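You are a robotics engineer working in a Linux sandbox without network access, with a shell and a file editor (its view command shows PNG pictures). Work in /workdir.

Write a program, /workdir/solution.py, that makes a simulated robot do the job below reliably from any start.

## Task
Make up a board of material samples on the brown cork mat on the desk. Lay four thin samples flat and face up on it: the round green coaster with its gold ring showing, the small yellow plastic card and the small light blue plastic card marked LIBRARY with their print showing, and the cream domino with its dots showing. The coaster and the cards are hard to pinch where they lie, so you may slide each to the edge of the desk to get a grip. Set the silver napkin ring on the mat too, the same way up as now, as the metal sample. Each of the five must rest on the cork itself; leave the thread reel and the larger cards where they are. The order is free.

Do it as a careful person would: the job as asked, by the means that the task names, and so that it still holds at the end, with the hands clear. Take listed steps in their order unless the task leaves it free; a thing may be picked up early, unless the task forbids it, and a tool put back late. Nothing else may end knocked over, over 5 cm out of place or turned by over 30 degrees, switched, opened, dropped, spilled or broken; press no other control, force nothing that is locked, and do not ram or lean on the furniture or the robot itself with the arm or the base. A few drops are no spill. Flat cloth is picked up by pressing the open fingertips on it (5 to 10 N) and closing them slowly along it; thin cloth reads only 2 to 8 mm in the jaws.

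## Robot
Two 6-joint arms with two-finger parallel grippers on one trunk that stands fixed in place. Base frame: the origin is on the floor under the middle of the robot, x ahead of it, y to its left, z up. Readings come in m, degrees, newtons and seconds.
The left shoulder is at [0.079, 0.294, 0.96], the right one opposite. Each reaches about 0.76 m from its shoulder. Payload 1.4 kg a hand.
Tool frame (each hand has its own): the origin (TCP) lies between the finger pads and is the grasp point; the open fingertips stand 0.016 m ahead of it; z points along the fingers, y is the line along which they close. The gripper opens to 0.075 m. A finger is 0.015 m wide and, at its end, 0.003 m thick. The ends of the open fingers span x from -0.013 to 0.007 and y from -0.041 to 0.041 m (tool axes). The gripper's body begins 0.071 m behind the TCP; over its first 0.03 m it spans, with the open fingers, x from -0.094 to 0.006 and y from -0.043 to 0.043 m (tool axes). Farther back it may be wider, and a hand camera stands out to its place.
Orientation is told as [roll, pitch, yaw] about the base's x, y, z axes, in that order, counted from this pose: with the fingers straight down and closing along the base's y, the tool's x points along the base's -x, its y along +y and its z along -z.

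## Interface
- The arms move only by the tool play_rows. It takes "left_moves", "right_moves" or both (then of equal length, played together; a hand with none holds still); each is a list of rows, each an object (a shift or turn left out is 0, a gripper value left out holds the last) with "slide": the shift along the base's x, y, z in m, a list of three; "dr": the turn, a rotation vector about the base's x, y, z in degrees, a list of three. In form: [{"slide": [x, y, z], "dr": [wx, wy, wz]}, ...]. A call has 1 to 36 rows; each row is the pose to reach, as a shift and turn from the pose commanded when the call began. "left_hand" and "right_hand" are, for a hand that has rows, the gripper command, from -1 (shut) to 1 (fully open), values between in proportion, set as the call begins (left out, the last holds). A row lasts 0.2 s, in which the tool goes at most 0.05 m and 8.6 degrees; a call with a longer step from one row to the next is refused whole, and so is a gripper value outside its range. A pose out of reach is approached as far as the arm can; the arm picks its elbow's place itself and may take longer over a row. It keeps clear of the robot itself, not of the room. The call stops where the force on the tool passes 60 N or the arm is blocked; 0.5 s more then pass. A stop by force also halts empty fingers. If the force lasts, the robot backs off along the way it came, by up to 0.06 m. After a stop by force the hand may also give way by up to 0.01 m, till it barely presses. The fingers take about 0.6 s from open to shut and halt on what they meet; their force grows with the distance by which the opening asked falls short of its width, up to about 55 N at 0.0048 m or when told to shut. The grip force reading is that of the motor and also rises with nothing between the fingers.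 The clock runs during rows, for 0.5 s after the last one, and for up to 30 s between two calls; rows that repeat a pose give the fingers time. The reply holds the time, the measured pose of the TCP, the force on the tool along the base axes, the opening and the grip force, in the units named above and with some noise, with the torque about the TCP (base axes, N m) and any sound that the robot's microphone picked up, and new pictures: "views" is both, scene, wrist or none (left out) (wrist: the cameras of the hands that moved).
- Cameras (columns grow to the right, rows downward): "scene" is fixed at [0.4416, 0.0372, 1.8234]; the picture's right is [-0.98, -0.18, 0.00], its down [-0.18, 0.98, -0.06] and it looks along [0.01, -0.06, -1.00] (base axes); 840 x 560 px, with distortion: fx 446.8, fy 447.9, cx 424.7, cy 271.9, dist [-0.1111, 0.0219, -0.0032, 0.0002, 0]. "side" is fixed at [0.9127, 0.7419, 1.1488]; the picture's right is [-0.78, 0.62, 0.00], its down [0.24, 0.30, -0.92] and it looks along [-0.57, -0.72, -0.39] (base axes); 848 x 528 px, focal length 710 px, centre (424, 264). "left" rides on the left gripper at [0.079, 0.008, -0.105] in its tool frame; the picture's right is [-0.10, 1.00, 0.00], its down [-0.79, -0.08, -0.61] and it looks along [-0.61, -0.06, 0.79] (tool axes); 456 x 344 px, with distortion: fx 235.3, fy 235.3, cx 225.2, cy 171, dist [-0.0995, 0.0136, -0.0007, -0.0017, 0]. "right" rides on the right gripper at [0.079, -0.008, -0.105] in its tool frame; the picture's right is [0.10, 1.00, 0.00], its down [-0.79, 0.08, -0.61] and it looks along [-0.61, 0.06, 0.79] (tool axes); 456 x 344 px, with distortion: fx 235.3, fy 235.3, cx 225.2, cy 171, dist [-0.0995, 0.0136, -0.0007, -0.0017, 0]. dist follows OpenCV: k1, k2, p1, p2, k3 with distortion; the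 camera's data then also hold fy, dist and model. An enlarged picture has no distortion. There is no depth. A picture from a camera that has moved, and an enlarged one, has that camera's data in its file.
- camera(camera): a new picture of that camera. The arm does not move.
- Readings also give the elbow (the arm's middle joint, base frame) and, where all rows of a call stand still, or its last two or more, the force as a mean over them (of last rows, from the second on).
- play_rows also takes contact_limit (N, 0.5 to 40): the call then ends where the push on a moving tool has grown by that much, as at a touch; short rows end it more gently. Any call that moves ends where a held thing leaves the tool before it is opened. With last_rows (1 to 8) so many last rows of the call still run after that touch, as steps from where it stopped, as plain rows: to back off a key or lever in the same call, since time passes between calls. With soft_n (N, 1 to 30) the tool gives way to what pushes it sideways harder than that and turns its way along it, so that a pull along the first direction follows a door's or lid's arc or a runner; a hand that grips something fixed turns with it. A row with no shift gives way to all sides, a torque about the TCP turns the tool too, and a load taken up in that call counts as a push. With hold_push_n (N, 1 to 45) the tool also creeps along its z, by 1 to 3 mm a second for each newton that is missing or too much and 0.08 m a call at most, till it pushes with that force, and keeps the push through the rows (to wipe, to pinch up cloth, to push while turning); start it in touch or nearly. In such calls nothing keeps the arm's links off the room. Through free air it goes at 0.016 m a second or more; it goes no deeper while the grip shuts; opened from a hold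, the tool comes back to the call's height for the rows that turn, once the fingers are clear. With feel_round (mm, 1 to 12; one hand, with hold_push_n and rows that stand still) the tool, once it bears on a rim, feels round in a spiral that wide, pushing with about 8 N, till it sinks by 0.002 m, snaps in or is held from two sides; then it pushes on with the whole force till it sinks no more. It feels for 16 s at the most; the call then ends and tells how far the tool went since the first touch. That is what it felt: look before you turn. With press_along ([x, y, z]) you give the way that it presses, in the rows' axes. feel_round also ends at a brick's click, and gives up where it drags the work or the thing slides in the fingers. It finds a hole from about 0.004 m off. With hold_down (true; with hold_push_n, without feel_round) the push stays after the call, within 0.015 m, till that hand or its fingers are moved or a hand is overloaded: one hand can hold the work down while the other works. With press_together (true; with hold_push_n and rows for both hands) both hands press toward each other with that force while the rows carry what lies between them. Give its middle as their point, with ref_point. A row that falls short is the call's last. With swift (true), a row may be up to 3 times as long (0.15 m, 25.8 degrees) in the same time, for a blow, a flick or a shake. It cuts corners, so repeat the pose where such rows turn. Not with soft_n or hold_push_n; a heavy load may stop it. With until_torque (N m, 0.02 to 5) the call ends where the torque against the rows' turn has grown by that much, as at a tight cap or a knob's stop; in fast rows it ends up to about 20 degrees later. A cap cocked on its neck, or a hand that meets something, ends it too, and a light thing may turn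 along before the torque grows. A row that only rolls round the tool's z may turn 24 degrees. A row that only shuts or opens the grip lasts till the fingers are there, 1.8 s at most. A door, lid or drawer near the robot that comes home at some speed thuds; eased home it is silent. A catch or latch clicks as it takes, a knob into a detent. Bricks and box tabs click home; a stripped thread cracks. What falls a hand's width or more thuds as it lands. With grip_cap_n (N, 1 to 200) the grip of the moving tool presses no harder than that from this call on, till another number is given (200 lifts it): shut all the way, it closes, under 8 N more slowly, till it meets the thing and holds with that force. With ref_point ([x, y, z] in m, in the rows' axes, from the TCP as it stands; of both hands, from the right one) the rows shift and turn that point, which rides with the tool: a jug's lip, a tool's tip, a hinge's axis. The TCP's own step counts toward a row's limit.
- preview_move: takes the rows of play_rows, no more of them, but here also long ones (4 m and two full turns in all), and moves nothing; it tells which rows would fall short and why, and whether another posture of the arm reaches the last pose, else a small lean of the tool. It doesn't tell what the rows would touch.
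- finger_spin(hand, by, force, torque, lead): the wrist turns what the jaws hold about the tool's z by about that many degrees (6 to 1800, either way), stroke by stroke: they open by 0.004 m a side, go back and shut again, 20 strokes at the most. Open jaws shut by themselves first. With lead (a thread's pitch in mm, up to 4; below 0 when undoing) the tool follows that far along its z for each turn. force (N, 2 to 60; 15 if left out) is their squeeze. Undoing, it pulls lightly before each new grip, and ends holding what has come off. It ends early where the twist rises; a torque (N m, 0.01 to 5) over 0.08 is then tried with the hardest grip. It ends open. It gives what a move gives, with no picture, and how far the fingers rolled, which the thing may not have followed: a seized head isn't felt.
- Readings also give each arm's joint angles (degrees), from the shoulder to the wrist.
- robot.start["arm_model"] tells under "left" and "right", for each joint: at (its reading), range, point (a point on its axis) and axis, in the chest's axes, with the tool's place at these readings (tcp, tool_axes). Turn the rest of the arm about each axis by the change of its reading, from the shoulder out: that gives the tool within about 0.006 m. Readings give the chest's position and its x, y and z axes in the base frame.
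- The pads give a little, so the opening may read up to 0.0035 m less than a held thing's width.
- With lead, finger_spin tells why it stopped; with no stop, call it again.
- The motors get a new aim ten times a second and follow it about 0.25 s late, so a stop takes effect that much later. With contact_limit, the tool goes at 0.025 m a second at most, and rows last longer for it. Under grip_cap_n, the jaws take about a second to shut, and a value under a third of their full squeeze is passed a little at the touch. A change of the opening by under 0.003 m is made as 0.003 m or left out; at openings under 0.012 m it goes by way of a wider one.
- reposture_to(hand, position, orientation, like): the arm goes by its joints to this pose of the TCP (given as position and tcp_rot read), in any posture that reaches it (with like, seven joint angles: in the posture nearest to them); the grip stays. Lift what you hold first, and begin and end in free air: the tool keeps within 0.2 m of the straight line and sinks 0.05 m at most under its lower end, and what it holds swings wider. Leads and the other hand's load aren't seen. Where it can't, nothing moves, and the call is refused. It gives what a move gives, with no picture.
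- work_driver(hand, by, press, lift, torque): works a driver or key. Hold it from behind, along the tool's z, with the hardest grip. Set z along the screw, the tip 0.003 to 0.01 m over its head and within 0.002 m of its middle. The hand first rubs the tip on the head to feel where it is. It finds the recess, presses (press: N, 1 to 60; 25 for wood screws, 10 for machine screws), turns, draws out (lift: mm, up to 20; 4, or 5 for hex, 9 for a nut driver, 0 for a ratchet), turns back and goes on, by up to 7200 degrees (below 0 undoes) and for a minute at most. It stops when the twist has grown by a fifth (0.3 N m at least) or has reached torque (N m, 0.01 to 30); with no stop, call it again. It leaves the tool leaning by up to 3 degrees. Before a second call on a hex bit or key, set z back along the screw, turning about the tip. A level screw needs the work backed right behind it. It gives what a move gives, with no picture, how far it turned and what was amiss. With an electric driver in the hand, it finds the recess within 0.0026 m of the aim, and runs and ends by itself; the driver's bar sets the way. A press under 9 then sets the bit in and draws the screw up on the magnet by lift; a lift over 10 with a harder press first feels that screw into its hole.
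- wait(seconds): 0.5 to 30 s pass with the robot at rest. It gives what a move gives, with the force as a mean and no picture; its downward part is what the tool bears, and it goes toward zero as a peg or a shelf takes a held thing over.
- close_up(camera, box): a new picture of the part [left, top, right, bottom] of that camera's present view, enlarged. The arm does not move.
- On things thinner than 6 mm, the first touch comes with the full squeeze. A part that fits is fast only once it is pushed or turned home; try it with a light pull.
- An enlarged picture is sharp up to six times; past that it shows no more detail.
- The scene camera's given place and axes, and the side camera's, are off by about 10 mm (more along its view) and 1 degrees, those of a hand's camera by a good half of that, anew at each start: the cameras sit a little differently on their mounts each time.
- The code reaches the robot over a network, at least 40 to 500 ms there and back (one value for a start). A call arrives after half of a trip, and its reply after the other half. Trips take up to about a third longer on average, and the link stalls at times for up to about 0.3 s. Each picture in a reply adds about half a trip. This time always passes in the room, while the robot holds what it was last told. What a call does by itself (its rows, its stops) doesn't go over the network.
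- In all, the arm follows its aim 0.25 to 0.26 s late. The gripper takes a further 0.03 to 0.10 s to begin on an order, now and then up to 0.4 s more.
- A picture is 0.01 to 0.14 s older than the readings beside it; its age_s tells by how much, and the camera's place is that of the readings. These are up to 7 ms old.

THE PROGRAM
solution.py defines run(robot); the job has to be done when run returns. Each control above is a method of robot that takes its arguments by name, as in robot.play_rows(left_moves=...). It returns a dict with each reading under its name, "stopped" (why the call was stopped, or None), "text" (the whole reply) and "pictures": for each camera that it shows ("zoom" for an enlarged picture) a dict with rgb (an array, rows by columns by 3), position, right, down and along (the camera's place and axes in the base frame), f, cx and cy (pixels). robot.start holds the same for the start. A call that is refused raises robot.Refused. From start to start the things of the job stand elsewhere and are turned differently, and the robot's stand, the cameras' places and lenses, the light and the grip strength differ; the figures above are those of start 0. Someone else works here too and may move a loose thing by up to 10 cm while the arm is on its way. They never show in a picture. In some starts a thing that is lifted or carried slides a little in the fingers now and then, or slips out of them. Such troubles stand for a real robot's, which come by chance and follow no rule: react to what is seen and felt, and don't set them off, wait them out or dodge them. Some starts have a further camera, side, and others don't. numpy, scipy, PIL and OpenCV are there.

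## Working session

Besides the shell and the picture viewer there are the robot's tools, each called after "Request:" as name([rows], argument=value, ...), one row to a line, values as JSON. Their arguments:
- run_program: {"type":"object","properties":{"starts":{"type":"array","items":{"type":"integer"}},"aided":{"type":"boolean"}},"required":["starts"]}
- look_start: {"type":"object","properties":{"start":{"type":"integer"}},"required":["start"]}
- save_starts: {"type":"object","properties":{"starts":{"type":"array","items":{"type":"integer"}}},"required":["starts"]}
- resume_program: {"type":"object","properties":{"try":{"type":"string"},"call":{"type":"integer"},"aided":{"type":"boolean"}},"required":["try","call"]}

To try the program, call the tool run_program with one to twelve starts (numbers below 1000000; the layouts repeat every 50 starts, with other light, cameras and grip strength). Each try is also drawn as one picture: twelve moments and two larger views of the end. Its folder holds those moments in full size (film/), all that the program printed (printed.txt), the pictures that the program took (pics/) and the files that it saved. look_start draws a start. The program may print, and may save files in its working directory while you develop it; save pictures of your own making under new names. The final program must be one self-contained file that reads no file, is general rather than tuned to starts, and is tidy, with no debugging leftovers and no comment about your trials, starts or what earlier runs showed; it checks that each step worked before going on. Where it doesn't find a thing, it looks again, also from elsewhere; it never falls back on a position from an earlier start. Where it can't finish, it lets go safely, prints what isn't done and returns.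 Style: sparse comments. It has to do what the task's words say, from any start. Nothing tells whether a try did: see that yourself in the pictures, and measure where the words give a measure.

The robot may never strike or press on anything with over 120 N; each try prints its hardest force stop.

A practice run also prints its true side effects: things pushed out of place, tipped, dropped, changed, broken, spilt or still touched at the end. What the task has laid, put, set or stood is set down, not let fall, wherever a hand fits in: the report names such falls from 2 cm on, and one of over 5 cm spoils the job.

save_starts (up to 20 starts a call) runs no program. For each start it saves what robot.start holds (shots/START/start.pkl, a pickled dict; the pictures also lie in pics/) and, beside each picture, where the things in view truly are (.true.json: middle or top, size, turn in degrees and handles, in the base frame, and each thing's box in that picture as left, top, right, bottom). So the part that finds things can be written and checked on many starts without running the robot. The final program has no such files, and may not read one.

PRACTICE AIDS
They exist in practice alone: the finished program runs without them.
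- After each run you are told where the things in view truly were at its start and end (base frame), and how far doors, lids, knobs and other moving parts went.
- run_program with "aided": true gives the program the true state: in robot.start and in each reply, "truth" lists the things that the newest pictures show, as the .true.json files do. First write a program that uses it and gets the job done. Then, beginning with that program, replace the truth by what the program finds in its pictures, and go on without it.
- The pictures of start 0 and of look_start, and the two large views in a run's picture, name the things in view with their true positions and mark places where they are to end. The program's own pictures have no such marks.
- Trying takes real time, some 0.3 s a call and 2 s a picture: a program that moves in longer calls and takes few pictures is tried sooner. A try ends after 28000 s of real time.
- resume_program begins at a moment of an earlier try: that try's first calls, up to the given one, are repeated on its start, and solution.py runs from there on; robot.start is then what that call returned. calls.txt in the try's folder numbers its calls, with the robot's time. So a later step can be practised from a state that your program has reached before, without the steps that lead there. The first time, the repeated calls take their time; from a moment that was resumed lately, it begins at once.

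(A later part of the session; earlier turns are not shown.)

```bash
cd /workdir && cat src/p2_arm.py src/p3_desk.py
```

```text
# ---------------------------------------------------------------- the arms

OPEN = 0.075
TIP = np.array([0.003, 0.0, 0.0135])
STIFFNESS = np.array([80, 80, 80, 10, 10, 10])  # of the joints, N m per radian
FRICTION = np.array([[0.19, 0.02, 0.16, 0.14, 0.31, 0.19], [0, 0.078, 0.04, 0.16, 0, 0]]) * DEG  # lag, and per N m
DROOP = np.array([0, 0.14, 0.09, 0, 0, 0]) * DEG
PLATE = np.array([0.158, 0.431, 0.027])  # half the size of the plate that the arms stand on
FINGERS_DOWN = np.diag([-1.0, 1.0, -1.0])
FINGERS_AHEAD = np.array([[0.0, 0, 1], [0, 1, 0], [-1, 0, 0]])


def spin(axis, angle):
    c, s = np.cos(angle), np.sin(angle)
    i, j = (axis + 1) % 3, (axis + 2) % 3
    matrix = np.zeros(np.shape(angle) + (3, 3))
    matrix[..., axis, axis] = 1
    matrix[..., i, i], matrix[..., i, j], matrix[..., j, i], matrix[..., j, j] = c, -s, s, c
    return matrix


def attitude(yaw, pitch, roll=0.0):
    """Tool axes for fingers heading to yaw and pitched down; unrolled, the jaws close sideways."""
    return spin(2, yaw) @ spin(1, pitch) @ spin(0, roll) @ FINGERS_AHEAD


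def forward(axes):
    level = axes[..., 2] * [1, 1, 0]
    return level / (norm(level)[..., None] + 1e-9)


def point(xy, z):
    xy = np.asarray(xy, float)
    return np.concatenate([xy, np.zeros_like(xy[..., :1])], -1) + np.multiply.outer(z, UP)


def hand_points(opening):
    """Points on the fingers and on the rest of the hand, in tool axes from between the fingertips."""
    fingers = []
    for depth, back, thick in ((0, 0.005, 0.003), (0.012, 0.017, 0.005), (0.025, 0.03, 0.008),
                               (0.04, 0.045, 0.013), (0.055, 0.062, 0.018), (0.075, 0.095, 0.025)):
        for x in np.linspace(0.006, -back, 2 + int(back / 0.012)):
            fingers += [(x, side * (opening / 2 + t), -depth) for side in (-1, 1) for t in (0, thick)]
    body = list(itertools.product(np.linspace(-0.095, 0.006, 5), np.linspace(-0.043, 0.043, 5), (-0.087, -0.115)))
    body += [(x - 0.045, y, z) for x, y in 0.036 * heading(np.arange(8) * 45 * DEG) for z in (-0.15, -0.19, -0.22)]
    body += list(itertools.product((0.064, 0.098), (-0.022, 0.022), (-0.113, -0.145)))
    return np.array(fingers), np.array(body)


def weight_torques(q):
    levers = np.cos(np.cumsum(q[..., 1:4], -1)) * [7.5, 4.6, 1.4]
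    torques = np.zeros_like(q)
    torques[..., 1:4] = np.cumsum(levers[..., ::-1], -1)[..., ::-1]
    return torques


class Chain:
    """Closed-form kinematics of the fingertips; the joints are azimuth, three pitches, wrist yaw and roll."""

    def __init__(self, start, side):
        model, frame = start["arm_model"][side], np.array(start["chest axes"])
        points = start["chest position"] + np.array(model["point"] + [model["tcp"]]) @ frame
        axes = np.array(model["axis"]) @ frame
        tool = (np.array(model["tool_axes"]) @ frame).T
        wrist = points[5] + axes[5] * ((points[6] - points[5]) @ axes[5])
        outward = np.cross(axes[1], UP)
        links = np.diff([points[1], points[3], points[4], wrist], axis=0)
        self.base = np.r_[points[0][:2], points[1][2]]
        self.neck = (points[1] - points[0]) @ outward
        self.lengths = norm(links)
        self.hand = (points[7] - wrist) @ tool + TIP
        bends = np.diff(np.arctan2(-links[:, 2], links @ outward), prepend=0)
        ranges = np.array(model["range"]) * DEG
        pitches = ranges[[1, 3, 4]] + (bends - np.array(model["at"])[[1, 3, 4]] * DEG)[:, None]
        self.limits = np.vstack([[-2, 2], pitches, ranges[5:] - ranges[5:].mean(1, keepdims=True)])
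        self.limits[2, 0] = 8 * DEG

    def forward(self, q):
        pitches = np.cumsum(q[..., 1:4], -1)
        radius, drop = self.neck + np.cos(pitches) @ self.lengths, np.sin(pitches) @ self.lengths
        axes = spin(2, q[..., 0]) @ spin(1, pitches[..., 2]) @ attitude(q[..., 4], 0.0, q[..., 5])
        return self.base + point(heading(q[..., 0]) * radius[..., None], -drop) + axes @ self.hand, axes

    def inverse(self, tip, axes):
        wrist = tip - axes @ self.hand - self.base
        azimuth = np.arctan2(wrist[..., 1], wrist[..., 0])
        m = spin(2, -azimuth) @ axes @ FINGERS_AHEAD.T
        pitch = np.arctan2(-m[..., 2, 0], m[..., 0, 0])
        yaw, roll = np.arcsin(np.clip(m[..., 1, 0], -1, 1)), np.arctan2(-m[..., 1, 2], m[..., 1, 1])
        upper, fore, link = self.lengths
        r, drop = norm(wrist[..., :2]) - self.neck - link * np.cos(pitch), -wrist[..., 2] - link * np.sin(pitch)
        elbow = np.arccos(np.clip((r * r + drop * drop - upper ** 2 - fore ** 2) / (2 * upper * fore), -1, 1))
        shoulder = np.arctan2(drop, r) - np.arctan2(fore * np.sin(elbow), upper + fore * np.cos(elbow))
        return np.stack([azimuth, shoulder, elbow, pitch - shoulder - elbow, yaw, roll], -1)

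    def slack(self, q):
        """The angle left to the nearest joint limit, or less where the hand nears the robot's body."""
        pitches = np.cumsum(q[..., 1:4], -1)
        radii, drops = (np.cumsum(part(pitches) * self.lengths, -1) for part in (np.cos, np.sin))
        wrist = self.base + point(heading(q[..., :1]) * (self.neck + radii[..., 1:, None]), -drops[..., 1:])
        tip, axes = self.forward(q)
        hand = tip[..., None, :] + [[-0.045, 0, -0.1], [0.081, 0, -0.136]] @ axes.swapaxes(-1, -2)
        beyond = abs(np.concatenate([wrist, hand], -2) - (self.base[2] - 0.135) * UP) - PLATE
        room = (norm(np.maximum(beyond, 0)) - [0.051, 0.037, 0.055, 0.024]).min(-1)
        room = np.minimum(room, norm(hand[..., 1, :2] - self.base[:2]) - 0.064)
        return np.minimum(np.minimum(q - self.limits[:, 0], self.limits[:, 1] - q).min(-1), 8 * (room - 0.003))


class Registration:
    """Where an arm and its camera truly are on the map.

    The values are base shift and tilt, joint offsets, sag, backlash, and the camera's skew and shift.
    A smooth warp takes up what they don't explain.
    """

    MEAN = np.r_[np.zeros(11), np.array([0.03, 0.03, 0.33, 0.14, 0.03, 0, 0, 0.05, 0.03]) * DEG, np.zeros(6)]
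    SPREAD = np.r_[[0.025] * 3, np.array([0.5, 0.6, 1.2, 0.8, 0.8, 3, 2, 3, 0.05, 0.05, 0.15]
                                         + [0.035] * 6 + [0.5] * 3) * DEG, [0.008] * 3]

    def __init__(self, chain, mount):
        self.chain, self.mount = chain, mount
        self.forget()

    def forget(self):
        self.values, self.fixes = self.MEAN.copy(), []
        self.knots = self.pulls = np.zeros((0, 3))

    @staticmethod
    def joint_error(values, q, way):
        error = values[5:11] - values[14:20] * way + np.zeros_like(q)
        error[..., 1:4] += values[11:14] * weight_torques(q)[..., 1:4]
        return error

    def nearness(self, tip):
        return np.exp(-0.5 * (norm(tip[..., None, :] - self.knots) / 0.15) ** 2)

    def unwarped(self, q, way, values):
        tip, axes = self.chain.forward(q + self.joint_error(values, q, way))
        tilt = rot([values[3], values[4], 0])
        return self.chain.base + values[:3] + (tip - self.chain.base) @ tilt.T, tilt @ axes

    def pose(self, q, way=0.0):
        tip, axes = self.unwarped(q, way, self.values)
        return tip + self.nearness(tip + self.nearness(tip) @ self.pulls) @ self.pulls, axes

    def joints(self, tip, axes):
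        tilt = rot([self.values[3], self.values[4], 0])
        tip = tip - self.nearness(tip) @ self.pulls - self.values[:3]
        q = self.chain.inverse(self.chain.base + (tip - self.chain.base) @ tilt, tilt.T @ axes)
        read = q - self.joint_error(self.values, q, 0.0)
        read[..., 2] *= q[..., 2] > 0
        return read

    def camera(self, tip, axes, values=None):
        skew, shift = (self.values if values is None else values)[20:].reshape(2, 3)
        axes = axes @ rot(skew)
        return tip + axes @ (self.mount[0] + shift), axes @ self.mount[1]

    def learn(self, q, way, origin, axes, covariance):
        """Refits to one more measured camera pose, with as much warp and camera shift as there is evidence of."""
        self.fixes.append((q, way, origin, axes, covariance))
        qs, ways, origins, frames, noise = map(np.array, zip(*self.fixes))
        ahead = -(self.mount[0] + self.values[23:]) @ self.mount[1]
        self.knots = origins + frames @ ahead

        def errors(values):
            origin, axes = self.camera(*self.unwarped(qs, ways, values), values)
            return np.hstack([self.knots - origin - axes @ ahead, rotvec(frames @ axes.swapaxes(1, 2))]).ravel()

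        def solve(warp, shift):
            freedom = np.r_[np.ones(23), [shift] * 3] ** 2
            field = warp ** 2 * np.kron(self.nearness(self.knots), np.diag([1, 1, 1, 0, 0, 0]))
            scatter = np.tile(np.diag([0.0006 + 0.1 * warp] * 3 + [0.003] * 3) ** 2, (len(qs), 1, 1))
            scatter[-1] /= 4
            doubt = np.ones(len(qs))
            for _ in range(4):
                loose = (noise + scatter) * doubt[:, None, None]
                total = freedom * slopes @ slopes.T + field + block_diag(*loose)
                weights = np.linalg.solve(total, error).reshape(-1, 6)
                doubt[:-1] = (1 + doubt * np.einsum("ni,nij,nj->n", weights, loose, weights) / 20)[:-1]
            surprise = error @ weights.ravel() + np.linalg.slogdet(total)[1]
            return surprise, freedom * (weights.ravel() @ slopes), warp ** 2 * weights[:, :3]

        for _ in range(2):
            error = errors(self.values)
            slopes = np.column_stack([error - errors(self.values + step) for step in np.diag(self.SPREAD) / 100]) * 100
            error += slopes @ ((self.values - self.MEAN) / self.SPREAD)
            fits = itertools.starmap(solve, itertools.product((0.0003, 0.002, 0.006), (0.08, 1)))
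            _, scaled, self.pulls = min(fits, key=lambda fit: fit[0])
            self.values = self.MEAN + scaled * self.SPREAD


class Arm:
    """Moves one hand in map coordinates, allowing for the friction in its joints."""

    def __init__(self, robot, side):
        self.robot, self.side, self.outward = robot, side, 1 if side == "left" else -1
        self.chain = Chain(robot.start, side)
        self.way, self.push, self.idle_squeeze = np.zeros(6), np.zeros(3), np.inf
        self.mounted, self.registered, self.barred = False, False, []
        self.read(robot.start)
        self.aim = self.q.copy()
        tip, axes = self.chain.forward(self.q)
        view = View.of(robot.start["pictures"][side])
        self.model = Registration(self.chain, [(view.origin - tip) @ axes, axes.T @ view.axes])
        self.rest = self.chain.inverse(self.chain.base + [0.17, 0.2 * self.outward, -0.03],
                                       attitude(45 * DEG * self.outward, 80 * DEG))

    def read(self, reply):
        axes = Rotation.from_euler("xyz", reply[self.side + "_tcp_rot"], degrees=True).as_matrix() @ FINGERS_DOWN
        self.q = self.chain.inverse(reply[self.side + "_position"] + axes @ TIP, axes)
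        self.opening, self.squeeze = reply[self.side + "_gripper_width"], reply[self.side + "_grasp_force"]

    @property
    def pose(self):
        return self.model.pose(self.q, self.way)

    def away(self, xy):
        return norm(xy[..., :2] - self.chain.base[:2] - self.model.values[:2])

    def slack(self, tip, axes):
        """As the chain's, but none near postures that the arm has failed to reach."""
        q = self.model.joints(tip, axes)
        return np.min([self.chain.slack(q)] + [norm(q - barred) - 6 * DEG for barred in self.barred], 0)

    def play(self, path, opening=None, push=np.zeros(3)):
        """Follows joint targets while the fingertips push with a force."""
        aims, last, way = [self.aim], self.q, self.way
        for q in path:
            way = np.clip(way + (q - last) / (0.12 * DEG), -1, 1)
            aim = q - DROOP + way * (self.model.values[14:20] + FRICTION[0] + FRICTION[1] * abs(weight_torques(q)))
            self.push += np.clip(push - self.push, -1.5, 1.5) if push.any() else -self.push
            levers = (self.chain.forward(q + 1e-4 * np.eye(6))[0] - self.chain.forward(q)[0]) / 1e-4
            aim += levers @ self.push / STIFFNESS
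            aim = np.clip(aim, self.chain.limits[:, 0] + 0.5 * DEG, self.chain.limits[:, 1] - 0.5 * DEG)
            tips, axes = self.chain.forward(np.array([aims[-1], aim]))
            parts = 1 + int(max(norm(tips[1] - tips[0]) / 0.043, norm(rotvec(axes[1] @ axes[0].T)) / (8 * DEG)))
            aims += list(np.linspace(aims[-1], aim, parts + 1)[1:])
            last = q
        for first in range(1, len(aims), 36):
            self.send(np.array(aims[first:first + 36]), opening)
        self.way = way

    def send(self, aims, opening):
        tips, axes = self.chain.forward(np.vstack([self.aim, aims]))
        tcp = tips - axes @ TIP
        shifts, turns = (tcp[1:] - tcp[0]).round(6), (rotvec(axes[1:] @ axes[0].T) / DEG).round(4)
        order = {self.side + "_moves": [{"slide": a.tolist(), "dr": b.tolist()} for a, b in zip(shifts, turns)]}
        if opening is not None:
            order[self.side + "_hand"] = float(np.clip(2 * opening / OPEN - 1, -1, 1))
        self.sent = np.vstack([self.aim, aims])  #D
        reply = self.robot.play_rows(**order)
        self.read(reply)
        trace_reply(self, reply)  #D
        self.aim = aims[-1]
        if reply["stopped"] or "out of reach" in reply["text"]:
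            self.aim, self.way = self.q.copy(), np.zeros(6)
            if "left the tool" in reply["text"]:
                raise Slipped(f"something slipped from the {self.side} hand")
            self.barred.append(aims[-1])
            raise Setback(f"the {self.side} arm stopped short: {reply['stopped'] or 'out of reach'}")

    def eased(self, path_at, step):
        """Joint targets along a path of 0..1 that start and end slowly, about step apart at the fastest."""
        tips, axes = self.model.pose(path_at(np.linspace(0, 1, 21)))
        turns = norm(rotvec(axes[1:] @ axes[:-1].swapaxes(1, 2)))
        count = 2 + int(1.5 * np.maximum(norm(np.diff(tips, axis=0)), 0.3 * turns).sum() / step)
        return path_at((1 - np.cos(np.linspace(0, np.pi, count + 1)[1:])) / 2)

    def straight(self, start, end):
        turn = rotvec(end[1] @ start[1].T)
        return lambda s: self.model.joints(start[0] + np.outer(s, end[0] - start[0]),
                                           Rotation.from_rotvec(np.outer(s, turn)).as_matrix() @ start[1])

    def line(self, tip, axes, step=0.012, start=None, **options):
        self.play(self.eased(self.straight(start or self.pose, (tip, axes)), step), **options)

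    def reach(self, tip, axes, within=0.002, **options):
        """A straight move through free air, corrected till the readings agree."""
        self.line(tip, axes, **options)
        aim = tip
        for _ in range(3):
            miss = self.pose[0] - tip
            trace("  miss", miss * 1000, level=2)  #D
            if norm(miss) < within:
                break
            aim = aim - 0.5 * miss
            self.play([self.model.joints(aim, axes)])
        trace("  reached", self.pose[0], "miss", (self.pose[0] - tip) * 1000)  #D

    def grip(self, opening):
        self.send(np.tile(self.aim, (4, 1)), opening)

    def view(self, height=None):
        """A picture from the hand camera; height is that of the fingertips where they bear on something."""
        tip, axes = self.pose
        camera = self.model.camera(tip if height is None else point(tip[:2], height), axes)
        return View.of(self.robot.camera(camera=self.side)["pictures"][self.side], camera)

    def find_mount(self):
        """Places the hand camera against the open fingertips that it sees; False if they don't stand out."""
        corners = np.array([[0.0045, side * (self.opening / 2 + 0.0013), -0.0004] for side in (-1, 1)])
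        whole = View.of(self.robot.start["pictures"][self.side], self.model.mount)
        u, v = whole.pixel(corners[:, :2], corners[:, 2]).mean(0).astype(int).tolist()
        picture = self.robot.close_up(camera=self.side, box=[u - 112, v - 84, u + 112, v + 84])["pictures"]["zoom"]
        view = View.of(picture, self.model.mount)
        bright = blur(view.rgb.max(2), 0.7)
        black, white = np.percentile(bright, [4, 85])
        dark = morph(bright < black + 0.4 * (white - black), cv2.MORPH_OPEN, 3)
        height, width = dark.shape
        ends = []
        for left in (0, width // 2):
            _, labels, stats, _ = cv2.connectedComponentsWithStats(dark[:, left:left + width // 2])
            rooted = [k for k in np.unique(labels[-1]) if k]
            if not rooted:
                return False
            rows, columns = np.nonzero(labels == max(rooted, key=lambda k: stats[k, cv2.CC_STAT_AREA]))
            if not 3 < (rows == rows.min() + 8).sum() < 22:
                return False
            ends.append([left + columns[rows < rows.min() + 2].mean(), rows.min() - 1])
        seen = view.rays(ends)[:, :2]

        def residuals(origin):
            d = (corners - origin) @ view.axes
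            return (d[:, :2] / d[:, 2:] - seen).ravel()

        fit = least_squares(residuals, view.origin)
        trace("mount", self.side, (fit.x - view.origin) * 1000, abs(fit.fun).max())  #D
        if abs(fit.fun).max() > 0.008 or norm(fit.x - view.origin) > 0.025:
            return False
        self.model.mount[0] = fit.x
        return True


# ---------------------------------------------------------------- the desk

class Desk:
    """The map: the front edge, the things of the job and the clutter, as the scene camera last saw them."""

    def __init__(self, robot):
        self.robot = robot
        view = View.of(robot.start["pictures"]["scene"])
        self.camera = view.origin, view.axes
        self.things, self.outlines = {}, {}
        self.whole = self.top = self.clutter = self.inward = self.offset = None

    def depth(self, xy):
        return xy[..., :2] @ self.inward - self.offset

    def height_at(self, xy):
        on_mat = "mat" in self.things and distance("mat", self.things["mat"], xy[:2]) < 0
        return DESK + SIZE["mat"][2] * on_mat

    def foot(self, kind):
        return DESK if kind == "mat" else self.height_at(self.things[kind])

    def enlarged(self, xy, reach):
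        """A close-up that shows at least reach round a map point."""
        centre, half = self.box(xy, reach)
        box = np.r_[centre - half, centre + half].round().astype(int).tolist()
        picture = self.robot.close_up(camera="scene", box=box)["pictures"]["zoom"]
        return View.of(picture, self.camera, self.whole.white)

    def box(self, xy, reach):
        size = np.array(self.whole.rgb.shape[1::-1])
        half = size / size[1] * reach * self.whole.matrix[0, 0] / (self.camera[0][2] - DESK)
        return np.clip(self.whole.pixel(xy), half, size - half), half

    def tiles(self, depth):
        """Close-ups that together cover the desk up to a depth."""
        xy = grid(np.array([0.55, 0.0]), 0.26 + depth, 0.03)
        xy = xy[(-0.03 < self.depth(xy)) & (self.depth(xy) < depth) & self.whole.shows(self.whole.pixel(xy), 15)]
        centres, half = self.box(xy, 0.21)
        covers = (abs(self.whole.pixel(xy) - centres[:, None]) < 0.95 * half).all(-1)
        missing, views = covers.any(0), []
        while missing.any():
            outermost = np.flatnonzero(missing)[xy[missing, 1].argmin()]
            best = ((covers & missing).sum(1) * covers[:, outermost]).argmax()
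            views.append(self.enlarged(xy[best], 0.21))
            missing &= ~covers[best]
        return views

    def survey(self, depth=0.28):
        self.whole = View.of(self.robot.camera(camera="scene")["pictures"]["scene"], self.camera)
        first = self.clutter is None
        if first:
            self.locate_edge(from_above([self.whole]))
        views = [self.whole] + self.tiles(depth)
        self.top = from_above(views)
        if first:
            self.locate(self.top, OUTLINED)
            self.level(views)
            self.locate_edge(self.top)
        self.locate(self.top, SIZE)
        self.locate_clutter()
        trace_survey(self)  #D

    def locate_edge(self, top):
        edge = find_edge(top)
        if edge is None:
            raise Setback("the desk's edge isn't to be seen")
        self.inward, self.offset = edge

    def level(self, views):
        """Corrects the scene camera's tilt and height so that the known shapes come out right."""
        kinds = [kind for kind in OUTLINED if kind in self.things]
        if "mat" not in kinds:
            raise Setback("the mat isn't to be seen")
        origin, axes = self.camera

        def residuals(v):
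            camera = origin + v[2] * UP, rot([v[0], v[1], 0]) @ self.top.axes
            misfits = [self.outlines[kind].misfit(v[3 * i + 3:3 * i + 6], self.foot(kind), *camera)
                       for i, kind in enumerate(kinds)]
            return np.concatenate(misfits + [v[:3] / [0.04, 0.04, 0.1]])

        v = robust_fit(residuals, np.concatenate([np.zeros(3)] + [self.things[kind] for kind in kinds])).x
        trace("level", v[:2] / DEG, v[2])  #D
        self.camera = origin + v[2] * UP, rot([v[0], v[1], 0]) @ axes
        for view in views:
            view.origin, view.axes = self.camera
        self.top = from_above(views)

    def find(self, top, kind):
        def on_desk(xy):
            return 0 < self.depth(xy) < 0.38

        if kind == "domino":
            return find_domino(top, self.height_at)
        if kind == "ring":
            return find_ring(top, self.height_at, on_desk)
        if kind == "reel":
            return find_reel(top, on_desk)
        found = find_outlined(top, kind, (lambda xy: DESK) if kind == "mat" else self.height_at, self.depth)
        if found is None:
            return None
        self.outlines[kind] = found[1]
        return found[0]

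    def locate(self, top, kinds):
        for kind in kinds:
            self.things[kind] = self.find(top, kind)
            if self.things[kind] is None:
                del self.things[kind]

    def locate_clutter(self):
        """The distance to whatever else is dark or colourful on the desk, as the scene camera sees it."""
        light, red, yellow = self.top.tones
        mask = morph((light < -0.6) | (np.hypot(red, yellow) > 0.3), cv2.MORPH_OPEN, 7)
        along = turned(self.inward, np.pi / 2)
        front = np.array([(self.offset + d) * self.inward + s * along for d, s in ((0.02, -1), (0.02, 1), (-1, 1), (-1, -1))])
        known = np.zeros_like(mask)
        cv2.fillPoly(known, [self.top.pixel(front).astype(np.int32)], 1)
        for kind, pose in self.things.items():
            uv = np.vstack([self.top.pixel(rim(kind, pose), self.foot(kind) + z) for z in (0, SIZE[kind][2])])
            cv2.fillConvexPoly(known, cv2.convexHull(uv.astype(np.int32)), 1)
        mask &= (morph(known, cv2.MORPH_DILATE, 11) == 0) & morph(self.top.rgb.any(2), cv2.MORPH_CLOSE, 31)
        self.clutter = cv2.distanceTransform(1 - morph(mask, cv2.MORPH_OPEN, 5), cv2.DIST_L2, 3) * MAP_RES

    def room_to_clutter(self, points):
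        uv = np.clip(self.top.pixel(points[..., :2], np.minimum(points[..., 2], DESK + 0.05)), 0,
                     np.array(self.clutter.shape[::-1]) - 1).astype(int)
        return np.maximum(self.clutter[uv[..., 1], uv[..., 0]] - 0.004, points[..., 2] - DESK - 0.052)

    def room_to_things(self, points, skip=()):
        room = self.room_to_clutter(points)
        for kind, pose in self.things.items():
            if kind not in skip:
                above = points[..., 2] - self.foot(kind) - SIZE[kind][2]
                room = np.minimum(room, np.maximum(distance(kind, pose, points[..., :2]), above))
        return room

    def room_to_desk(self, points):
        above = points[..., 2] - DESK
        return np.minimum(np.maximum(-self.depth(points), above), above + 0.05)

    def room(self, tip, axes, opening, skip=()):
        """The hand's least distance from everything but the skipped things and the desk at the fingertips."""
        fingers, body = (tip[..., None, :] + part @ axes.swapaxes(-1, -2) for part in hand_points(opening))
        shanks = fingers[..., hand_points(opening)[0][:, 2] < -0.05, :]
        return np.min([self.room_to_things(fingers, skip).min(-1), self.room_to_desk(shanks).min(-1),
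                       self.room_to_things(body).min(-1), self.room_to_desk(body).min(-1)], 0)

    def spread(self, tip, axes, hold):
        """The opening that leaves the fingers most room between a thing and its neighbours."""
        sides = (0.015, 0.012, 0.009, 0.006)
        rooms = [min(side, self.room(tip, axes, hold.width + 2 * side, (hold.kind, "mat")) + 0.004) for side in sides]
        return hold.width + 2 * sides[np.argmax(rooms)]

    def sight(self, arm, sure=False):
        """Registers the arm by the outlines in its camera, and returns that camera's view.

        A large correction is accepted only if the map is sure to be up to date.
        """
        (tip, axes), view = arm.pose, arm.view()
        spread = np.repeat([0.03, 0.08] if sure else [0.006, 0.015], 3)
        outlines = [outline_near(view, kind, self.things[kind], 0.008 + 2 * spread[0], self.depth)
                    for kind in OUTLINED if kind in self.things and self.lies_level(kind)]
        outlines = [outline for outline in outlines if outline]
        if not outlines:
            trace("sight: nothing")  #D
            return view

        def camera(v):
            return arm.model.camera(tip + v[:3], rot(v[3:]) @ axes)

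        def misfits(v):
            return [outline.misfit(self.things[outline.kind], self.foot(outline.kind), *camera(v)) for outline in outlines]

        fit = robust_fit(lambda v: np.concatenate(misfits(v)), np.zeros(6), spread)
        trace("sight", arm.side, [(o.kind, o.count, round(float((abs(e) < 1).mean()), 2)) for o, e in zip(outlines, misfits(fit.x))], fit.x[:3] * 1000, fit.x[3:] / DEG)  #D
        trace_sight(self, arm, outlines, fit, tip, axes)  #D
        if (abs(fit.fun) < 1).mean() > 0.7 and (abs(fit.x) < 2 * spread).all():
            arm.model.learn(arm.q, arm.way, *camera(fit.x), np.linalg.inv(fit.jac.T @ fit.jac + np.eye(6)))
            view.origin, view.axes = arm.model.camera(*arm.pose)
        return view

    def follow(self, view, kind):
        """A thing's pose as a view shows it near where the map has it, or None."""
        pose, z = self.things[kind], self.foot(kind)
        if kind == "ring":
            score, _, seen = fit_ring(view, pose[:2], z)
            trace("ring score", score)  #D
            seen = seen if score > 0.6 else None
        elif kind == "domino":
            seen = find_domino(from_above([view]), self.height_at)
        else:
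            seen = follow_outlined(view, kind, pose, z, self.depth)
        trace("there?", kind, None if seen is None else (seen - pose)[:2] * 1000)  #D
        return seen

    def agrees(self, kind, seen):
        return seen is not None and moved_by(kind, self.things[kind], seen) < 0.007

    def neighbours(self, kind, within):
        return [other for other, pose in self.things.items()
                if other not in (kind, "mat") and gaps(kind, self.things[kind], other, pose) < within]

    def on_cork(self, kind, margin=-0.001):
        """Whether a thing lies on the mat and overlaps no other."""
        return ({kind, "mat"} <= self.things.keys() and border(kind, self.things[kind], self.things["mat"]) > margin
                and not self.neighbours(kind, margin))

    def lies_level(self, kind):
        if kind == "mat" or "mat" not in self.things or self.on_cork(kind):
            return True
        return gaps(kind, self.things[kind], "mat", self.things["mat"]) > -0.002 and not self.neighbours(kind, -0.002)
```

```bash
cd /workdir && cat src/p4_plan.py
```

```text
# ---------------------------------------------------------------- planning

SLACK = 4 * DEG
TOUCH = 30 * DEG  # a pinched thing's slope when its far side meets the mat
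LOOSE = 0.03  # the opening that lets a pinched thing slide off the under finger
SKID = 0.006  # how far it runs on as it does
RUN_UP = 0.007  # how far behind a thing the fingertips come down to draw it along
REACH = {"coaster": 0.72, "yellow card": 0.71, "blue card": 0.71, "domino": 0.655, "ring": 0.655}


def combinations(*ranges):
    return [axis.ravel() for axis in np.meshgrid(*ranges, indexing="ij")]


def approach(tip, axes, height=0.05):
    return tip + height * UP - 0.6 * height * axes[..., 2] * [1, 1, 0], axes


def grasp_height(kind, pitch):
    """The fingertips' height over the foot of a thing that is held by its sides."""
    return (0.006 if kind == "ring" else 0.0) + 0.005 * np.cos(pitch)


def inset(desk, kind):
    """How far inside the edge the middle of an overhanging thing is to stay."""
    return 0.38 * extent(kind, desk.things[kind], np.arctan2(desk.inward[1], desk.inward[0]))


def edge_places(desk, kind, step):
    """Poses in which a thing overhangs the edge, the nearest first."""
    pose = desk.things[kind]
    nearest = pose[:2] - (desk.depth(pose) - inset(desk, kind)) * desk.inward
    asides = sorted(np.arange(-0.24, 0.241, step), key=abs)
    return point(nearest + np.outer(asides, turned(desk.inward, np.pi / 2)), pose[2])


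@dataclass
class Hold:
    """How a hand stands to a thing: fingertips at offset and heading at turn in the thing's own axes."""
    kind: str
    offset: np.ndarray
    turn: float
    pitch: float
    roll: float
    score: float
    opening: float = 0.0

    def at(self, pose, z, pitch=None):
        return (point(pose[..., :2] + turned(self.offset, pose[..., 2]), z),
                attitude(pose[..., 2] + self.turn, self.pitch if pitch is None else pitch, self.roll))

    def underside(self):
        """The held thing's lower rim, in tool axes from the fingertips."""
        flat = self.kind in FLAT
        tip, axes = self.at(np.zeros(3), SIZE[self.kind][2] / 2 if flat else grasp_height(self.kind, self.pitch),
                            0.0 if flat else self.pitch)
        return (point(rim(self.kind, count=64), 0.0) - tip) @ axes

    @property
    def ahead(self):
        """How far a pinched thing stands out beyond the fingertips."""
        return self.underside()[:, 2].max()

    @property
    def bite(self):
        """How far a pinched thing reaches into the jaws."""
        edge = self.underside()
        return -edge[(edge[:, 0] < 0.009) & (edge[:, 0] > edge[:, 2] - 0.008), 2].min(initial=0)

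    @property
    def width(self):
        return SIZE[self.kind][2] if self.kind in FLAT else 2 * extent(self.kind, np.zeros(3), self.turn + np.pi / 2)

    def touching(self, pose, level):
        """The hand's pose when the held thing first meets a surface."""
        if self.kind not in FLAT:
            return self.at(pose, level + grasp_height(self.kind, self.pitch))
        tip, axes = self.at(pose, level + self.ahead * np.sin(TOUCH) + self.width / 2 * np.cos(TOUCH), TOUCH)
        return tip + (self.ahead * (1 - np.cos(TOUCH)) + self.width / 2 * np.sin(TOUCH) - SKID) * forward(axes), axes

    def releasing(self, pose, level, pitch, withdrawn=False):
        """The hand's pose with the under fingertip just off the surface, beneath a thing's near side or behind it."""
        tip, axes = self.at(pose, level + (0.009 if withdrawn else 0.007), pitch)
        tip += (LOOSE / 2 + 0.003) * axes[..., 1] * np.sign(axes[..., 2:, 1])
        return tip - (SKID + (self.bite + 0.012 if withdrawn else self.bite / 2)) * forward(axes), axes

    def stations(self, pose, pitch):
        """The hand's poses as it sets the thing down on the mat."""
        top = DESK + SIZE["mat"][2]
        releases = [self.releasing(pose, top, pitch, withdrawn) for withdrawn in (False, True) if self.kind in FLAT]
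        return [self.touching(pose, top)] + releases


def best_clear(score, room_of, wanted, least, batch=120):
    """The index and worth of the best candidate once the room round it counts too; None if all are too tight."""
    order = np.argsort(-score)[:np.isfinite(score).sum()]
    best = None
    for first in range(0, len(order), batch):
        some = order[first:first + batch]
        if best and best[1] >= score[some[0]]:
            break
        room = room_of(some)
        worth = np.where(room > least, score[some] - np.maximum(1 - room / wanted, 0), -np.inf)
        if worth.max() > (best[1] if best else -np.inf):
            best = some[worth.argmax()], worth.max()
    return best


def strain(arm, tip, axes):
    """A cost for a stretched elbow and a rolled wrist."""
    q = arm.model.joints(tip, axes)
    return 3 * np.maximum(1 - q[..., 2] / (55 * DEG), 0) ** 2 + abs(q[..., 5]) / 4


def plan_pinch(desk, arm, kind, pose):
    """The best way to take a thing that overhangs the edge by its faces."""
    across = np.arctan2(desk.inward[1], desk.inward[0])
    yaw, pitch, roll, aside = combinations(across + np.arange(-56, 57, 8) * DEG, np.arange(10, 41, 5) * DEG,
                                           [-np.pi / 2, np.pi / 2], np.arange(-0.04, 0.041, 0.005))
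    axes, level = attitude(yaw, pitch, roll), attitude(yaw, 0.0, roll)[:, :2].swapaxes(1, 2)
    face = hand_points(0)[0]
    face = face[face[:, 1] == 0]
    standoff = 0.0035 + (face[face[:, 2] > -0.03] @ axes[:, :2].swapaxes(1, 2) @ desk.inward).max(1)
    xy = pose[:2] - np.outer(desk.depth(pose) + standoff, desk.inward) + np.outer(aside, turned(desk.inward, np.pi / 2))
    pad = np.column_stack(combinations(np.linspace(-0.009, 0.007, 5), [0], np.linspace(-0.022, 0, 8)))
    overlap = np.clip(0.3 - distance(kind, pose, xy[:, None] + pad @ level) / 0.004, 0, 1).mean(1)
    lever = turned(pose[:2] - xy, -yaw)
    tips = point(xy, DESK - 0.003)
    behind = tips - 0.05 * forward(axes)
    slack = np.min([arm.slack(tip, axes) for tip in (tips, behind, behind + 0.08 * UP, tips + 0.06 * UP)], 0)
    score = overlap - abs(lever[:, 1]) / 0.08 - pitch / (80 * DEG)
    score[(slack < SLACK) | (overlap < 0.35)] = -np.inf
    best = best_clear(score, lambda i: np.minimum(desk.room(tips[i], axes[i], 0.04, (kind,)),
                                                  desk.room(behind[i], axes[i], 0.02, (kind,))), 0.015, 0.003)
    if best is None:
        return None
    i, worth = best
    return Hold(kind, turned(xy[i] - pose[:2], -pose[2]), yaw[i] - pose[2], pitch[i], roll[i], worth)


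def plan_grasp(desk, arm, kind, pose, turns, steepest):
    """The best way to take the domino or the ring by its sides."""
    turn, pitch, back = combinations(turns, np.arange(44, steepest + 1, 2) * DEG, [0] if kind in ROUND else [-0.008, 0, 0.008])
    width = 2 * extent(kind, np.zeros(3), turn + np.pi / 2)
    lead = 0.012 * np.cos(pitch) if kind in ROUND else 0.004 * np.cos(pitch) - back * (width < 0.03)
    offset = lead[:, None] * heading(turn)
    tips = point(pose[:2] + turned(offset, pose[2]), desk.height_at(pose) + grasp_height(kind, pitch))
    axes = attitude(pose[2] + turn, pitch)
    slack = np.minimum(arm.slack(tips, axes), arm.slack(*approach(tips, axes, 0.07)))
    score = -abs(pitch - 62 * DEG) / (40 * DEG) - width / 0.1 - strain(arm, tips, axes) - abs(back) / 0.08
    score[slack < SLACK] = -np.inf
    skip = (kind, "mat") if desk.height_at(pose) > DESK else (kind,)
    best = best_clear(score, lambda some: np.array([desk.room(tips[i], axes[i], width[i] + 0.018, skip) for i in some]),
                      0.014, 0.001)
    return best and Hold(kind, offset[best[0]], turn[best[0]], pitch[best[0]], 0.0, best[1])


def plan_holds(desk, arm, kind, pose):
    """Ways to pick a thing up; with flatter fingers it can be set down farther out."""
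    if kind in FLAT:
        holds = [plan_pinch(desk, arm, kind, pose)]
    else:
        turns = np.arange(0, 360, 6 if kind in ROUND else 90).reshape(4, -1) * DEG
        holds = [plan_grasp(desk, arm, kind, pose, quarter, steepest) for quarter in turns for steepest in (44, 52, 90)]
    return list({hold.score: hold for hold in holds if hold}.values())


def along(stops, step):
    return np.vstack([np.linspace(a, b, 2 + int(norm(b - a) / step)) for a, b in zip(stops, stops[1:])])


def path_gap(desk, kind, stops, skip=()):
    """The least gap to other things on a slide through stops, forgiving those that are tight at its start."""
    poses = along(stops, 0.006)
    lines = [gaps(kind, poses, other, pose) for other, pose in desk.things.items() if other not in (kind, *skip)]
    lines.append(desk.room_to_clutter(point(rim(kind, poses[:, None]), DESK)).min(1))
    return min((line + np.maximum(0.012 - line[0] - 0.25 * norm(poses - poses[0]), 0)).min() for line in lines)


def plan_press(desk, arm, kind, stops):
    """How the shut fingertips can bear on a thing all along a slide through stops."""
    pose = stops[0]
    yaw, pitch, roll = combinations(np.arange(-90, 91, 10) * DEG, np.arange(30, 91, 5) * DEG, [-np.pi / 2, 0, np.pi / 2])
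    axes = attitude(yaw, pitch, roll)
    supported = desk.things["mat"][:2] - pose[:2] if desk.height_at(stops[-1]) > DESK else desk.inward
    spot = 0.012 * (kind in FLAT) * supported / max(norm(supported), 0.05)
    heel = np.where(roll == 0, 0.004 * np.minimum(3 * np.cos(pitch), 1), 0.018 * np.cos(pitch) ** 2)
    lead = spot + heel[:, None] * heading(yaw)
    tips = point(along(stops, 0.03)[:, None, :2] + lead, desk.height_at(pose) + SIZE[kind][2])
    slack = np.minimum(arm.slack(tips - 0.01 * UP, axes), arm.slack(*approach(tips, axes))).min(0)
    score = -abs(pitch - 70 * DEG) / (50 * DEG) - abs(roll) / 3 - strain(arm, tips, axes).max(0)
    score[slack < SLACK] = -np.inf
    best = best_clear(score, lambda i: desk.room(tips[:, i], axes[i], 0, (kind, "mat")).min(0), 0.015, -0.001, 30)
    if best is None:
        return None
    i, worth = best
    return Hold(kind, turned(lead[i], -pose[2]), yaw[i] - pose[2], pitch[i], roll[i], worth)


def plan_rake(desk, arm, kind, stops):
    """How the parted fingertips can stand on the desk behind a thing, to draw it to the next stop."""
    pose, (dx, dy, _) = stops[0], stops[1] - stops[0]
    course = np.arctan2(dy, dx)
    edge = rim(kind, pose, 48)
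    inward = np.stack([distance(kind, pose, edge - d) - distance(kind, pose, edge + d) for d in 0.002 * np.eye(2)], -1)
    skew = np.arctan2(*turned(inward, -course).T[::-1])
    aside = turned(edge - pose[:2], -course)[:, 1]
    behind = abs(skew) < 62 * DEG
    i, j, pitch = combinations(np.flatnonzero(behind & (aside > 0.008)), np.flatnonzero(behind & (aside < -0.008)),
                               np.arange(40, 81, 5) * DEG)
    yaw, opening = np.arctan2(*(edge[i] - edge[j]).T[::-1]) + np.pi / 2, norm(edge[i] - edge[j])
    lead = (edge[i] + edge[j]) / 2 - pose[:2] + (0.003 + SIZE[kind][2] / np.tan(pitch))[:, None] * heading(yaw)
    tips = point(along([pose[:2] - RUN_UP * heading(course), stops[1][:2]], 0.03)[:, None] + lead, DESK)
    axes = attitude(yaw, pitch)
    slack = np.minimum(arm.slack(tips - 0.01 * UP, axes), arm.slack(*approach(tips, axes))).min(0)
    askew = np.maximum(np.minimum(skew[i], skew[j]), -np.maximum(skew[i], skew[j]))
    score = (np.minimum(np.minimum(aside[i], -aside[j]), 0.02) / 0.02 - opening / 0.1 + np.cos(yaw - course + np.pi)
             - np.maximum(askew, 0) / (25 * DEG) - abs(pitch - 70 * DEG) / (70 * DEG) - strain(arm, tips, axes).max(0))
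    score[(slack < SLACK) | (askew > 25 * DEG) | (opening > 0.06)] = -np.inf
    best = best_clear(score, lambda some: np.array([desk.room(tips[:, k], axes[k], opening[k], (kind,)).min() for k in some]),
                      0.012, 0.002, 30)
    if best is None:
        return None
    k, worth = best
    return Hold(kind, turned(lead[k], -pose[2]), yaw[k] - pose[2], pitch[k], 0.0, worth, opening[k])


def plan_slide_to_edge(desk, arm, kind, ways):
    """The stops of the best slide to a place where the thing can be pinched, and the first hold that the ways give."""
    pose = desk.things[kind]
    best, plan = -np.inf, None
    for end in edge_places(desk, kind, 0.015):
        if 0.85 - norm(end - pose) / 0.6 < best:
            break
        routes = [[pose, end]]
        if path_gap(desk, kind, routes[0]) < 0.008:
            routes += [[pose, np.r_[xy, pose[2]], end] for xy in grid((pose + end)[:2] / 2, 0.09, 0.03)
                       if desk.depth(xy) > 0.03]
        rooms = np.array([path_gap(desk, kind, stops) for stops in routes])
        worth = [-norm(np.diff(stops, axis=0)).sum() / 0.6 - 0.1 * (len(stops) - 2) for stops in routes]
        worth = np.where(rooms > 0.003, worth - np.maximum(1 - rooms / 0.012, 0), -np.inf)
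        if worth.max() + 0.85 <= best:
            continue
        pinch = plan_pinch(desk, arm, kind, end)
        if pinch and worth.max() + pinch.score > best:
            stops = routes[worth.argmax()]
            hold = next(filter(None, (way(desk, arm, kind, stops) for way in ways)), None)
            if hold:
                best, plan = worth.max() + pinch.score, (stops[:2] if hold.opening else stops, hold)
    return plan


def plan_stroke(desk, start, now, goal):
    """The direction and length of a slide's next stroke: short near the goal and near the desk's edge."""
    course = np.arctan2(*(goal - start)[1::-1])
    left, aside = turned(goal - now, -course)
    way = heading(course + np.clip(np.arctan2(aside, left), -25 * DEG, 25 * DEG))
    outward = -way @ desk.inward
    if outward > 0.15:
        left = min(left, (desk.depth(now) - min(desk.depth(goal), 0.02)) / outward)
    longest = min(left - 0.008, (desk.depth(now) - 0.02) / max(outward, 0.3))
    return point(way, 0.0), np.clip(longest, min(left, 0.02), 0.07)


def plan_shift(desk, arm, kind, ends, suits=lambda end: True, skip=()):
    """The stops and the press of a straight slide to the first of some ends that will do."""
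    for end in ends:
        stops = [desk.things[kind], end]
        press = path_gap(desk, kind, stops, skip) > 0.002 and suits(end) and plan_press(desk, arm, kind, stops)
        if press:
            return stops, press
    return None


def plan_nudge(desk, arm, kind):
    """A slide that brings a thing which lies partly on the cork wholly onto it."""
    pose = desk.things[kind]
    ends = point(grid(pose[:2], 0.15, 0.004), pose[2])
    room = np.min([border(kind, ends, other) if name == "mat" else gaps(kind, ends, name, other)
                   for name, other in desk.things.items() if name != kind], 0)
    order = np.argsort(0.05 * norm(ends - pose) - np.minimum(room, 0.012))
    return plan_shift(desk, arm, kind, ends[order][room[order] > 0.003][:300:3], skip=("mat",))


def plan_anchor(desk, arm, stops):
    """A pose in which the shut fingertips hold the mat down, well aside from the other hand's slide."""
    mat = desk.things["mat"]
    x, y, pitch = combinations(np.linspace(-0.118, 0.118, 21), np.linspace(-0.083, 0.083, 15), [50 * DEG, 70 * DEG])
    tips = point(mat[:2] + turned(np.column_stack([x, y]), mat[2]), DESK + SIZE["mat"][2] + 0.004 * np.cos(pitch))
    axes = attitude(np.arctan2(*(tips - arm.chain.base).T[1::-1]), pitch)
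    aside = ((tips[:, 1:2] - np.array(stops)[:, 1]) * arm.outward).min(1)
    score = np.where((aside > 0.1) & (arm.slack(tips, axes) > SLACK), aside / 0.1 - strain(arm, tips, axes), -np.inf)
    best = best_clear(score, lambda i: desk.room(tips[i], axes[i], 0, ("mat",)), 0.012, 0.003)
    return best and (tips[best[0]], axes[best[0]])


def plan_fetch(desk, arm, kind):
    """A slide that brings the domino to where it can be grasped."""
    pose = desk.things[kind]
    ends = point(grid(pose[:2], 0.12, 0.03), pose[2])
    ends = ends[(desk.depth(ends) > 0.06) & (norm(ends - pose) > 0.02) & (arm.away(ends) < 0.64)]
    ends = ends[gaps(kind, ends, "mat", desk.things["mat"]) > 0.01]
    return plan_shift(desk, arm, kind, ends[np.argsort(norm(ends - pose))], lambda end: plan_holds(desk, arm, kind, end))


def crowding(room):
    return np.exp(-np.maximum(room, -0.03) / 0.006)


def free_places(desk, kind, yaws, skip):
    """Poses on the cork that are clear of all but the skipped things, and how crowded each is."""
    mat = desk.things["mat"]
    x, y, yaw = combinations(np.linspace(-0.108, 0.108, 37), np.linspace(-0.072, 0.072, 25), yaws)
    poses = point(mat[:2] + turned(np.column_stack([x, y]), mat[2]), yaw)
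    rooms = [border(kind, poses, mat) + 0.001, desk.depth(poses) - extent(kind, poses, 0.0) + 0.015]
    rooms += [gaps(kind, poses, other, pose) for other, pose in desk.things.items() if other not in ("mat", kind, *skip)]
    keep = np.min(rooms, 0) > 0.003
    return poses[keep], crowding(np.array(rooms)).sum(0)[keep]


def reachable_places(desk, arm, hold, step, skip=()):
    """The free places at which an arm can set a held thing down, with their costs and the hand's pitches."""
    flat = hold.kind in FLAT
    poses, cost = free_places(desk, hold.kind, np.arange(-90, 91, step) * DEG - hold.turn, skip)
    pitches = np.zeros(len(poses))
    for pitch in np.array([44, 49, 54]) * DEG if flat else [hold.pitch]:
        slack = [arm.slack(tips + lift * UP, axes) for tips, axes in hold.stations(poses, pitch) for lift in (0, 0.03)]
        pitches[np.min(slack, 0) > SLACK + 3 * DEG] = pitch
    cost += flat * (54 * DEG - pitches) + 0.1 * strain(arm, *hold.stations(poses, 54 * DEG)[flat])
    return poses[pitches > 0], cost[pitches > 0], pitches[pitches > 0]


def foreseen_places(desk, arm, kind, skip):
    """The places that a thing which comes later is likely to have, with their costs."""
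    if kind in FLAT and kind not in ROUND and kind in desk.things:
        pinches = [(plan_pinch(desk, arm, kind, end), norm(end - desk.things[kind])) for end in edge_places(desk, kind, 0.06)]
        pinch, _ = max(pinches, key=lambda entry: entry[0].score - entry[1] / 0.6 if entry[0] else -np.inf)
        if pinch:
            return reachable_places(desk, arm, pinch, 12, skip)[:2]
    poses, cost = free_places(desk, kind, desk.things["mat"][2] + np.array([0] if kind in ROUND else [0, np.pi / 2]), skip)
    return poses, cost + crowding(REACH[kind] + 0.005 - arm.away(poses))


def plan_place(desk, arm, hold, yaw, later):
    """The pose on the mat that leaves most room all round, also for the later things; the hand's pitch; its worth."""
    def costs(kind, layout):
        return options[kind][1] + sum(pressure(kind, other, i) for other, i in layout.items() if other != kind)

    @lru_cache(None)
    def pressure(kind, other, i):
        return crowding(gaps(kind, options[kind][0], other, options[other][0][i]))

    def room(some):
        return np.min([desk.room(tips, axes, LOOSE if hold.kind in FLAT else hold.width + 0.012, (hold.kind, "mat"))
                       for tips, axes in hold.stations(poses[some], pitches[some])], 0)

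    poses, cost, pitches = reachable_places(desk, arm, hold, 7.5)
    if not len(poses):
        return None
    options = {kind: foreseen_places(desk, other, kind, (hold.kind, *later)) for kind, other in later.items()}
    options = {kind: option for kind, option in options.items() if len(option[0])}
    options[hold.kind] = poses, cost + 0.03 * np.arccos(np.cos(poses[:, 2] - yaw))
    random, layouts = np.random.default_rng(0), []
    for _ in range(1 + 12 * len(later)):
        layout = {kind: random.integers(len(option[0])) for kind, option in options.items()}
        for kind in 4 * list(random.permutation(list(options))):
            layout[kind] = costs(kind, layout).argmin()
        layouts.append((sum(costs(kind, layout)[i] + options[kind][1][i] for kind, i in layout.items()), layout))
    total, layout = min(layouts, key=lambda entry: entry[0])
    best = best_clear(-2 * costs(hold.kind, layout), room, 0.006, -0.001)
    trace("layout", total / 2, best, {k: options[k][0][i].round(3) for k, i in layout.items()}, level=2)  #D
    if best is None:
        return None
    i, worth = best
    return poses[i], pitches[i], worth + 2 * costs(hold.kind, layout).min() - total


def plan_delivery(desk, arm, kind, later):
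    """The hold and the place that go best together."""
    pose = desk.things[kind]
    plans = [(hold, plan_place(desk, arm, hold, pose[2], later)) for hold in plan_holds(desk, arm, kind, pose)]
    return max((plan for plan in plans if plan[1]), key=lambda plan: plan[0].score + plan[1][2], default=None)


def plan_put_back(desk, arm, hold):
    """The nearest pose in which the held thing would lie level and free."""
    tip, axes = arm.pose
    level = axes @ attitude(0.0, np.arcsin(-axes[2, 2]), hold.roll).T
    yaw = np.arctan2(level[1, 0], level[0, 0]) - hold.turn
    here = tip[:2] - turned(hold.offset, yaw)
    poses = point(grid(here, 0.15, 0.01), yaw)
    rooms = [desk.depth(poses) - 0.05, 0.1 * arm.slack(*hold.touching(poses, DESK)),
             desk.room_to_clutter(point(poses[:, :2], DESK)) - SIZE[hold.kind][0] / 2,
             desk.room(*hold.touching(poses, DESK), hold.width + 0.02, ("mat",))]
    for other, pose in desk.things.items():
        gap = gaps(hold.kind, poses, other, pose)
        rooms.append(np.maximum(gap, border(hold.kind, poses, pose)) if other == "mat" else gap)
    return poses[(np.minimum(np.min(rooms, 0), 0.01) - 0.05 * norm(poses[:, :2] - here)).argmax()]


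def plan_carry(desk, arm, hold, tip, axes):
    """Joint targets that keep a held thing low and over the desk, and clear of what is in the way."""
    start, frame = arm.pose
    turn = rotvec(axes @ frame.T)
    bend = abs(arm.model.joints(tip, axes) - arm.q)[3:5].max()
    count = 4 + int(max(norm(tip - start), 0.2 * norm(turn), 0.6 * bend) / 0.014)
    s = (1 - np.cos(np.linspace(0, np.pi, count)))[:, None] / 2
    frames = Rotation.from_rotvec(s * turn).as_matrix() @ frame
    load = hold.underside()[::2]
    load = np.vstack([load, (load[::2] + load.mean(0)) / 2]) @ frames.swapaxes(1, 2)
    lifts = np.r_[np.arange(0, 0.02, 0.004), np.arange(0.02, 0.09, 0.01)]
    best, plan = np.inf, None
    for bulge in grid(np.zeros(2), 0.6, 0.3) * norm(tip - start):
        tips = start + s * (tip - start) + 2 * s * (1 - s) * point(bulge, 0.0)
        raised = tips + lifts[:, None, None] * UP
        under = raised[:, :, None] + load
        room = np.minimum(desk.room_to_things(under), under[..., 2] - DESK).min(-1)
        clear = np.minimum(room, desk.room(raised, frames, hold.width)) > 0.012
        lift = lifts[np.minimum((~clear).sum(0), len(lifts) - 1)]
        lift = (lift - 0.7 * np.maximum(norm(tips[:, None] - tips) - 0.02, 0)).max(1)
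        path = arm.model.joints(tips + np.outer(lift, UP), frames)
        brink = np.clip(1 - desk.depth(under[0].mean(1)) / 0.05, 0, 2)
        over = desk.room_to_things(point(under[0, ..., :2], DESK), ("mat",)).min(1) < 0
        cost = (norm(np.diff(tips, axis=0)) * (1 + lift / 0.01 + 8 * brink + 2 * over)[1:]).sum()
        if arm.chain.slack(path).min() > 1.5 * DEG and cost < best:
            best, plan = cost, np.vstack([path[:1], path])
    if plan is None:
        raise Setback(f"there is no way to carry the {hold.kind}")
    return plan
```

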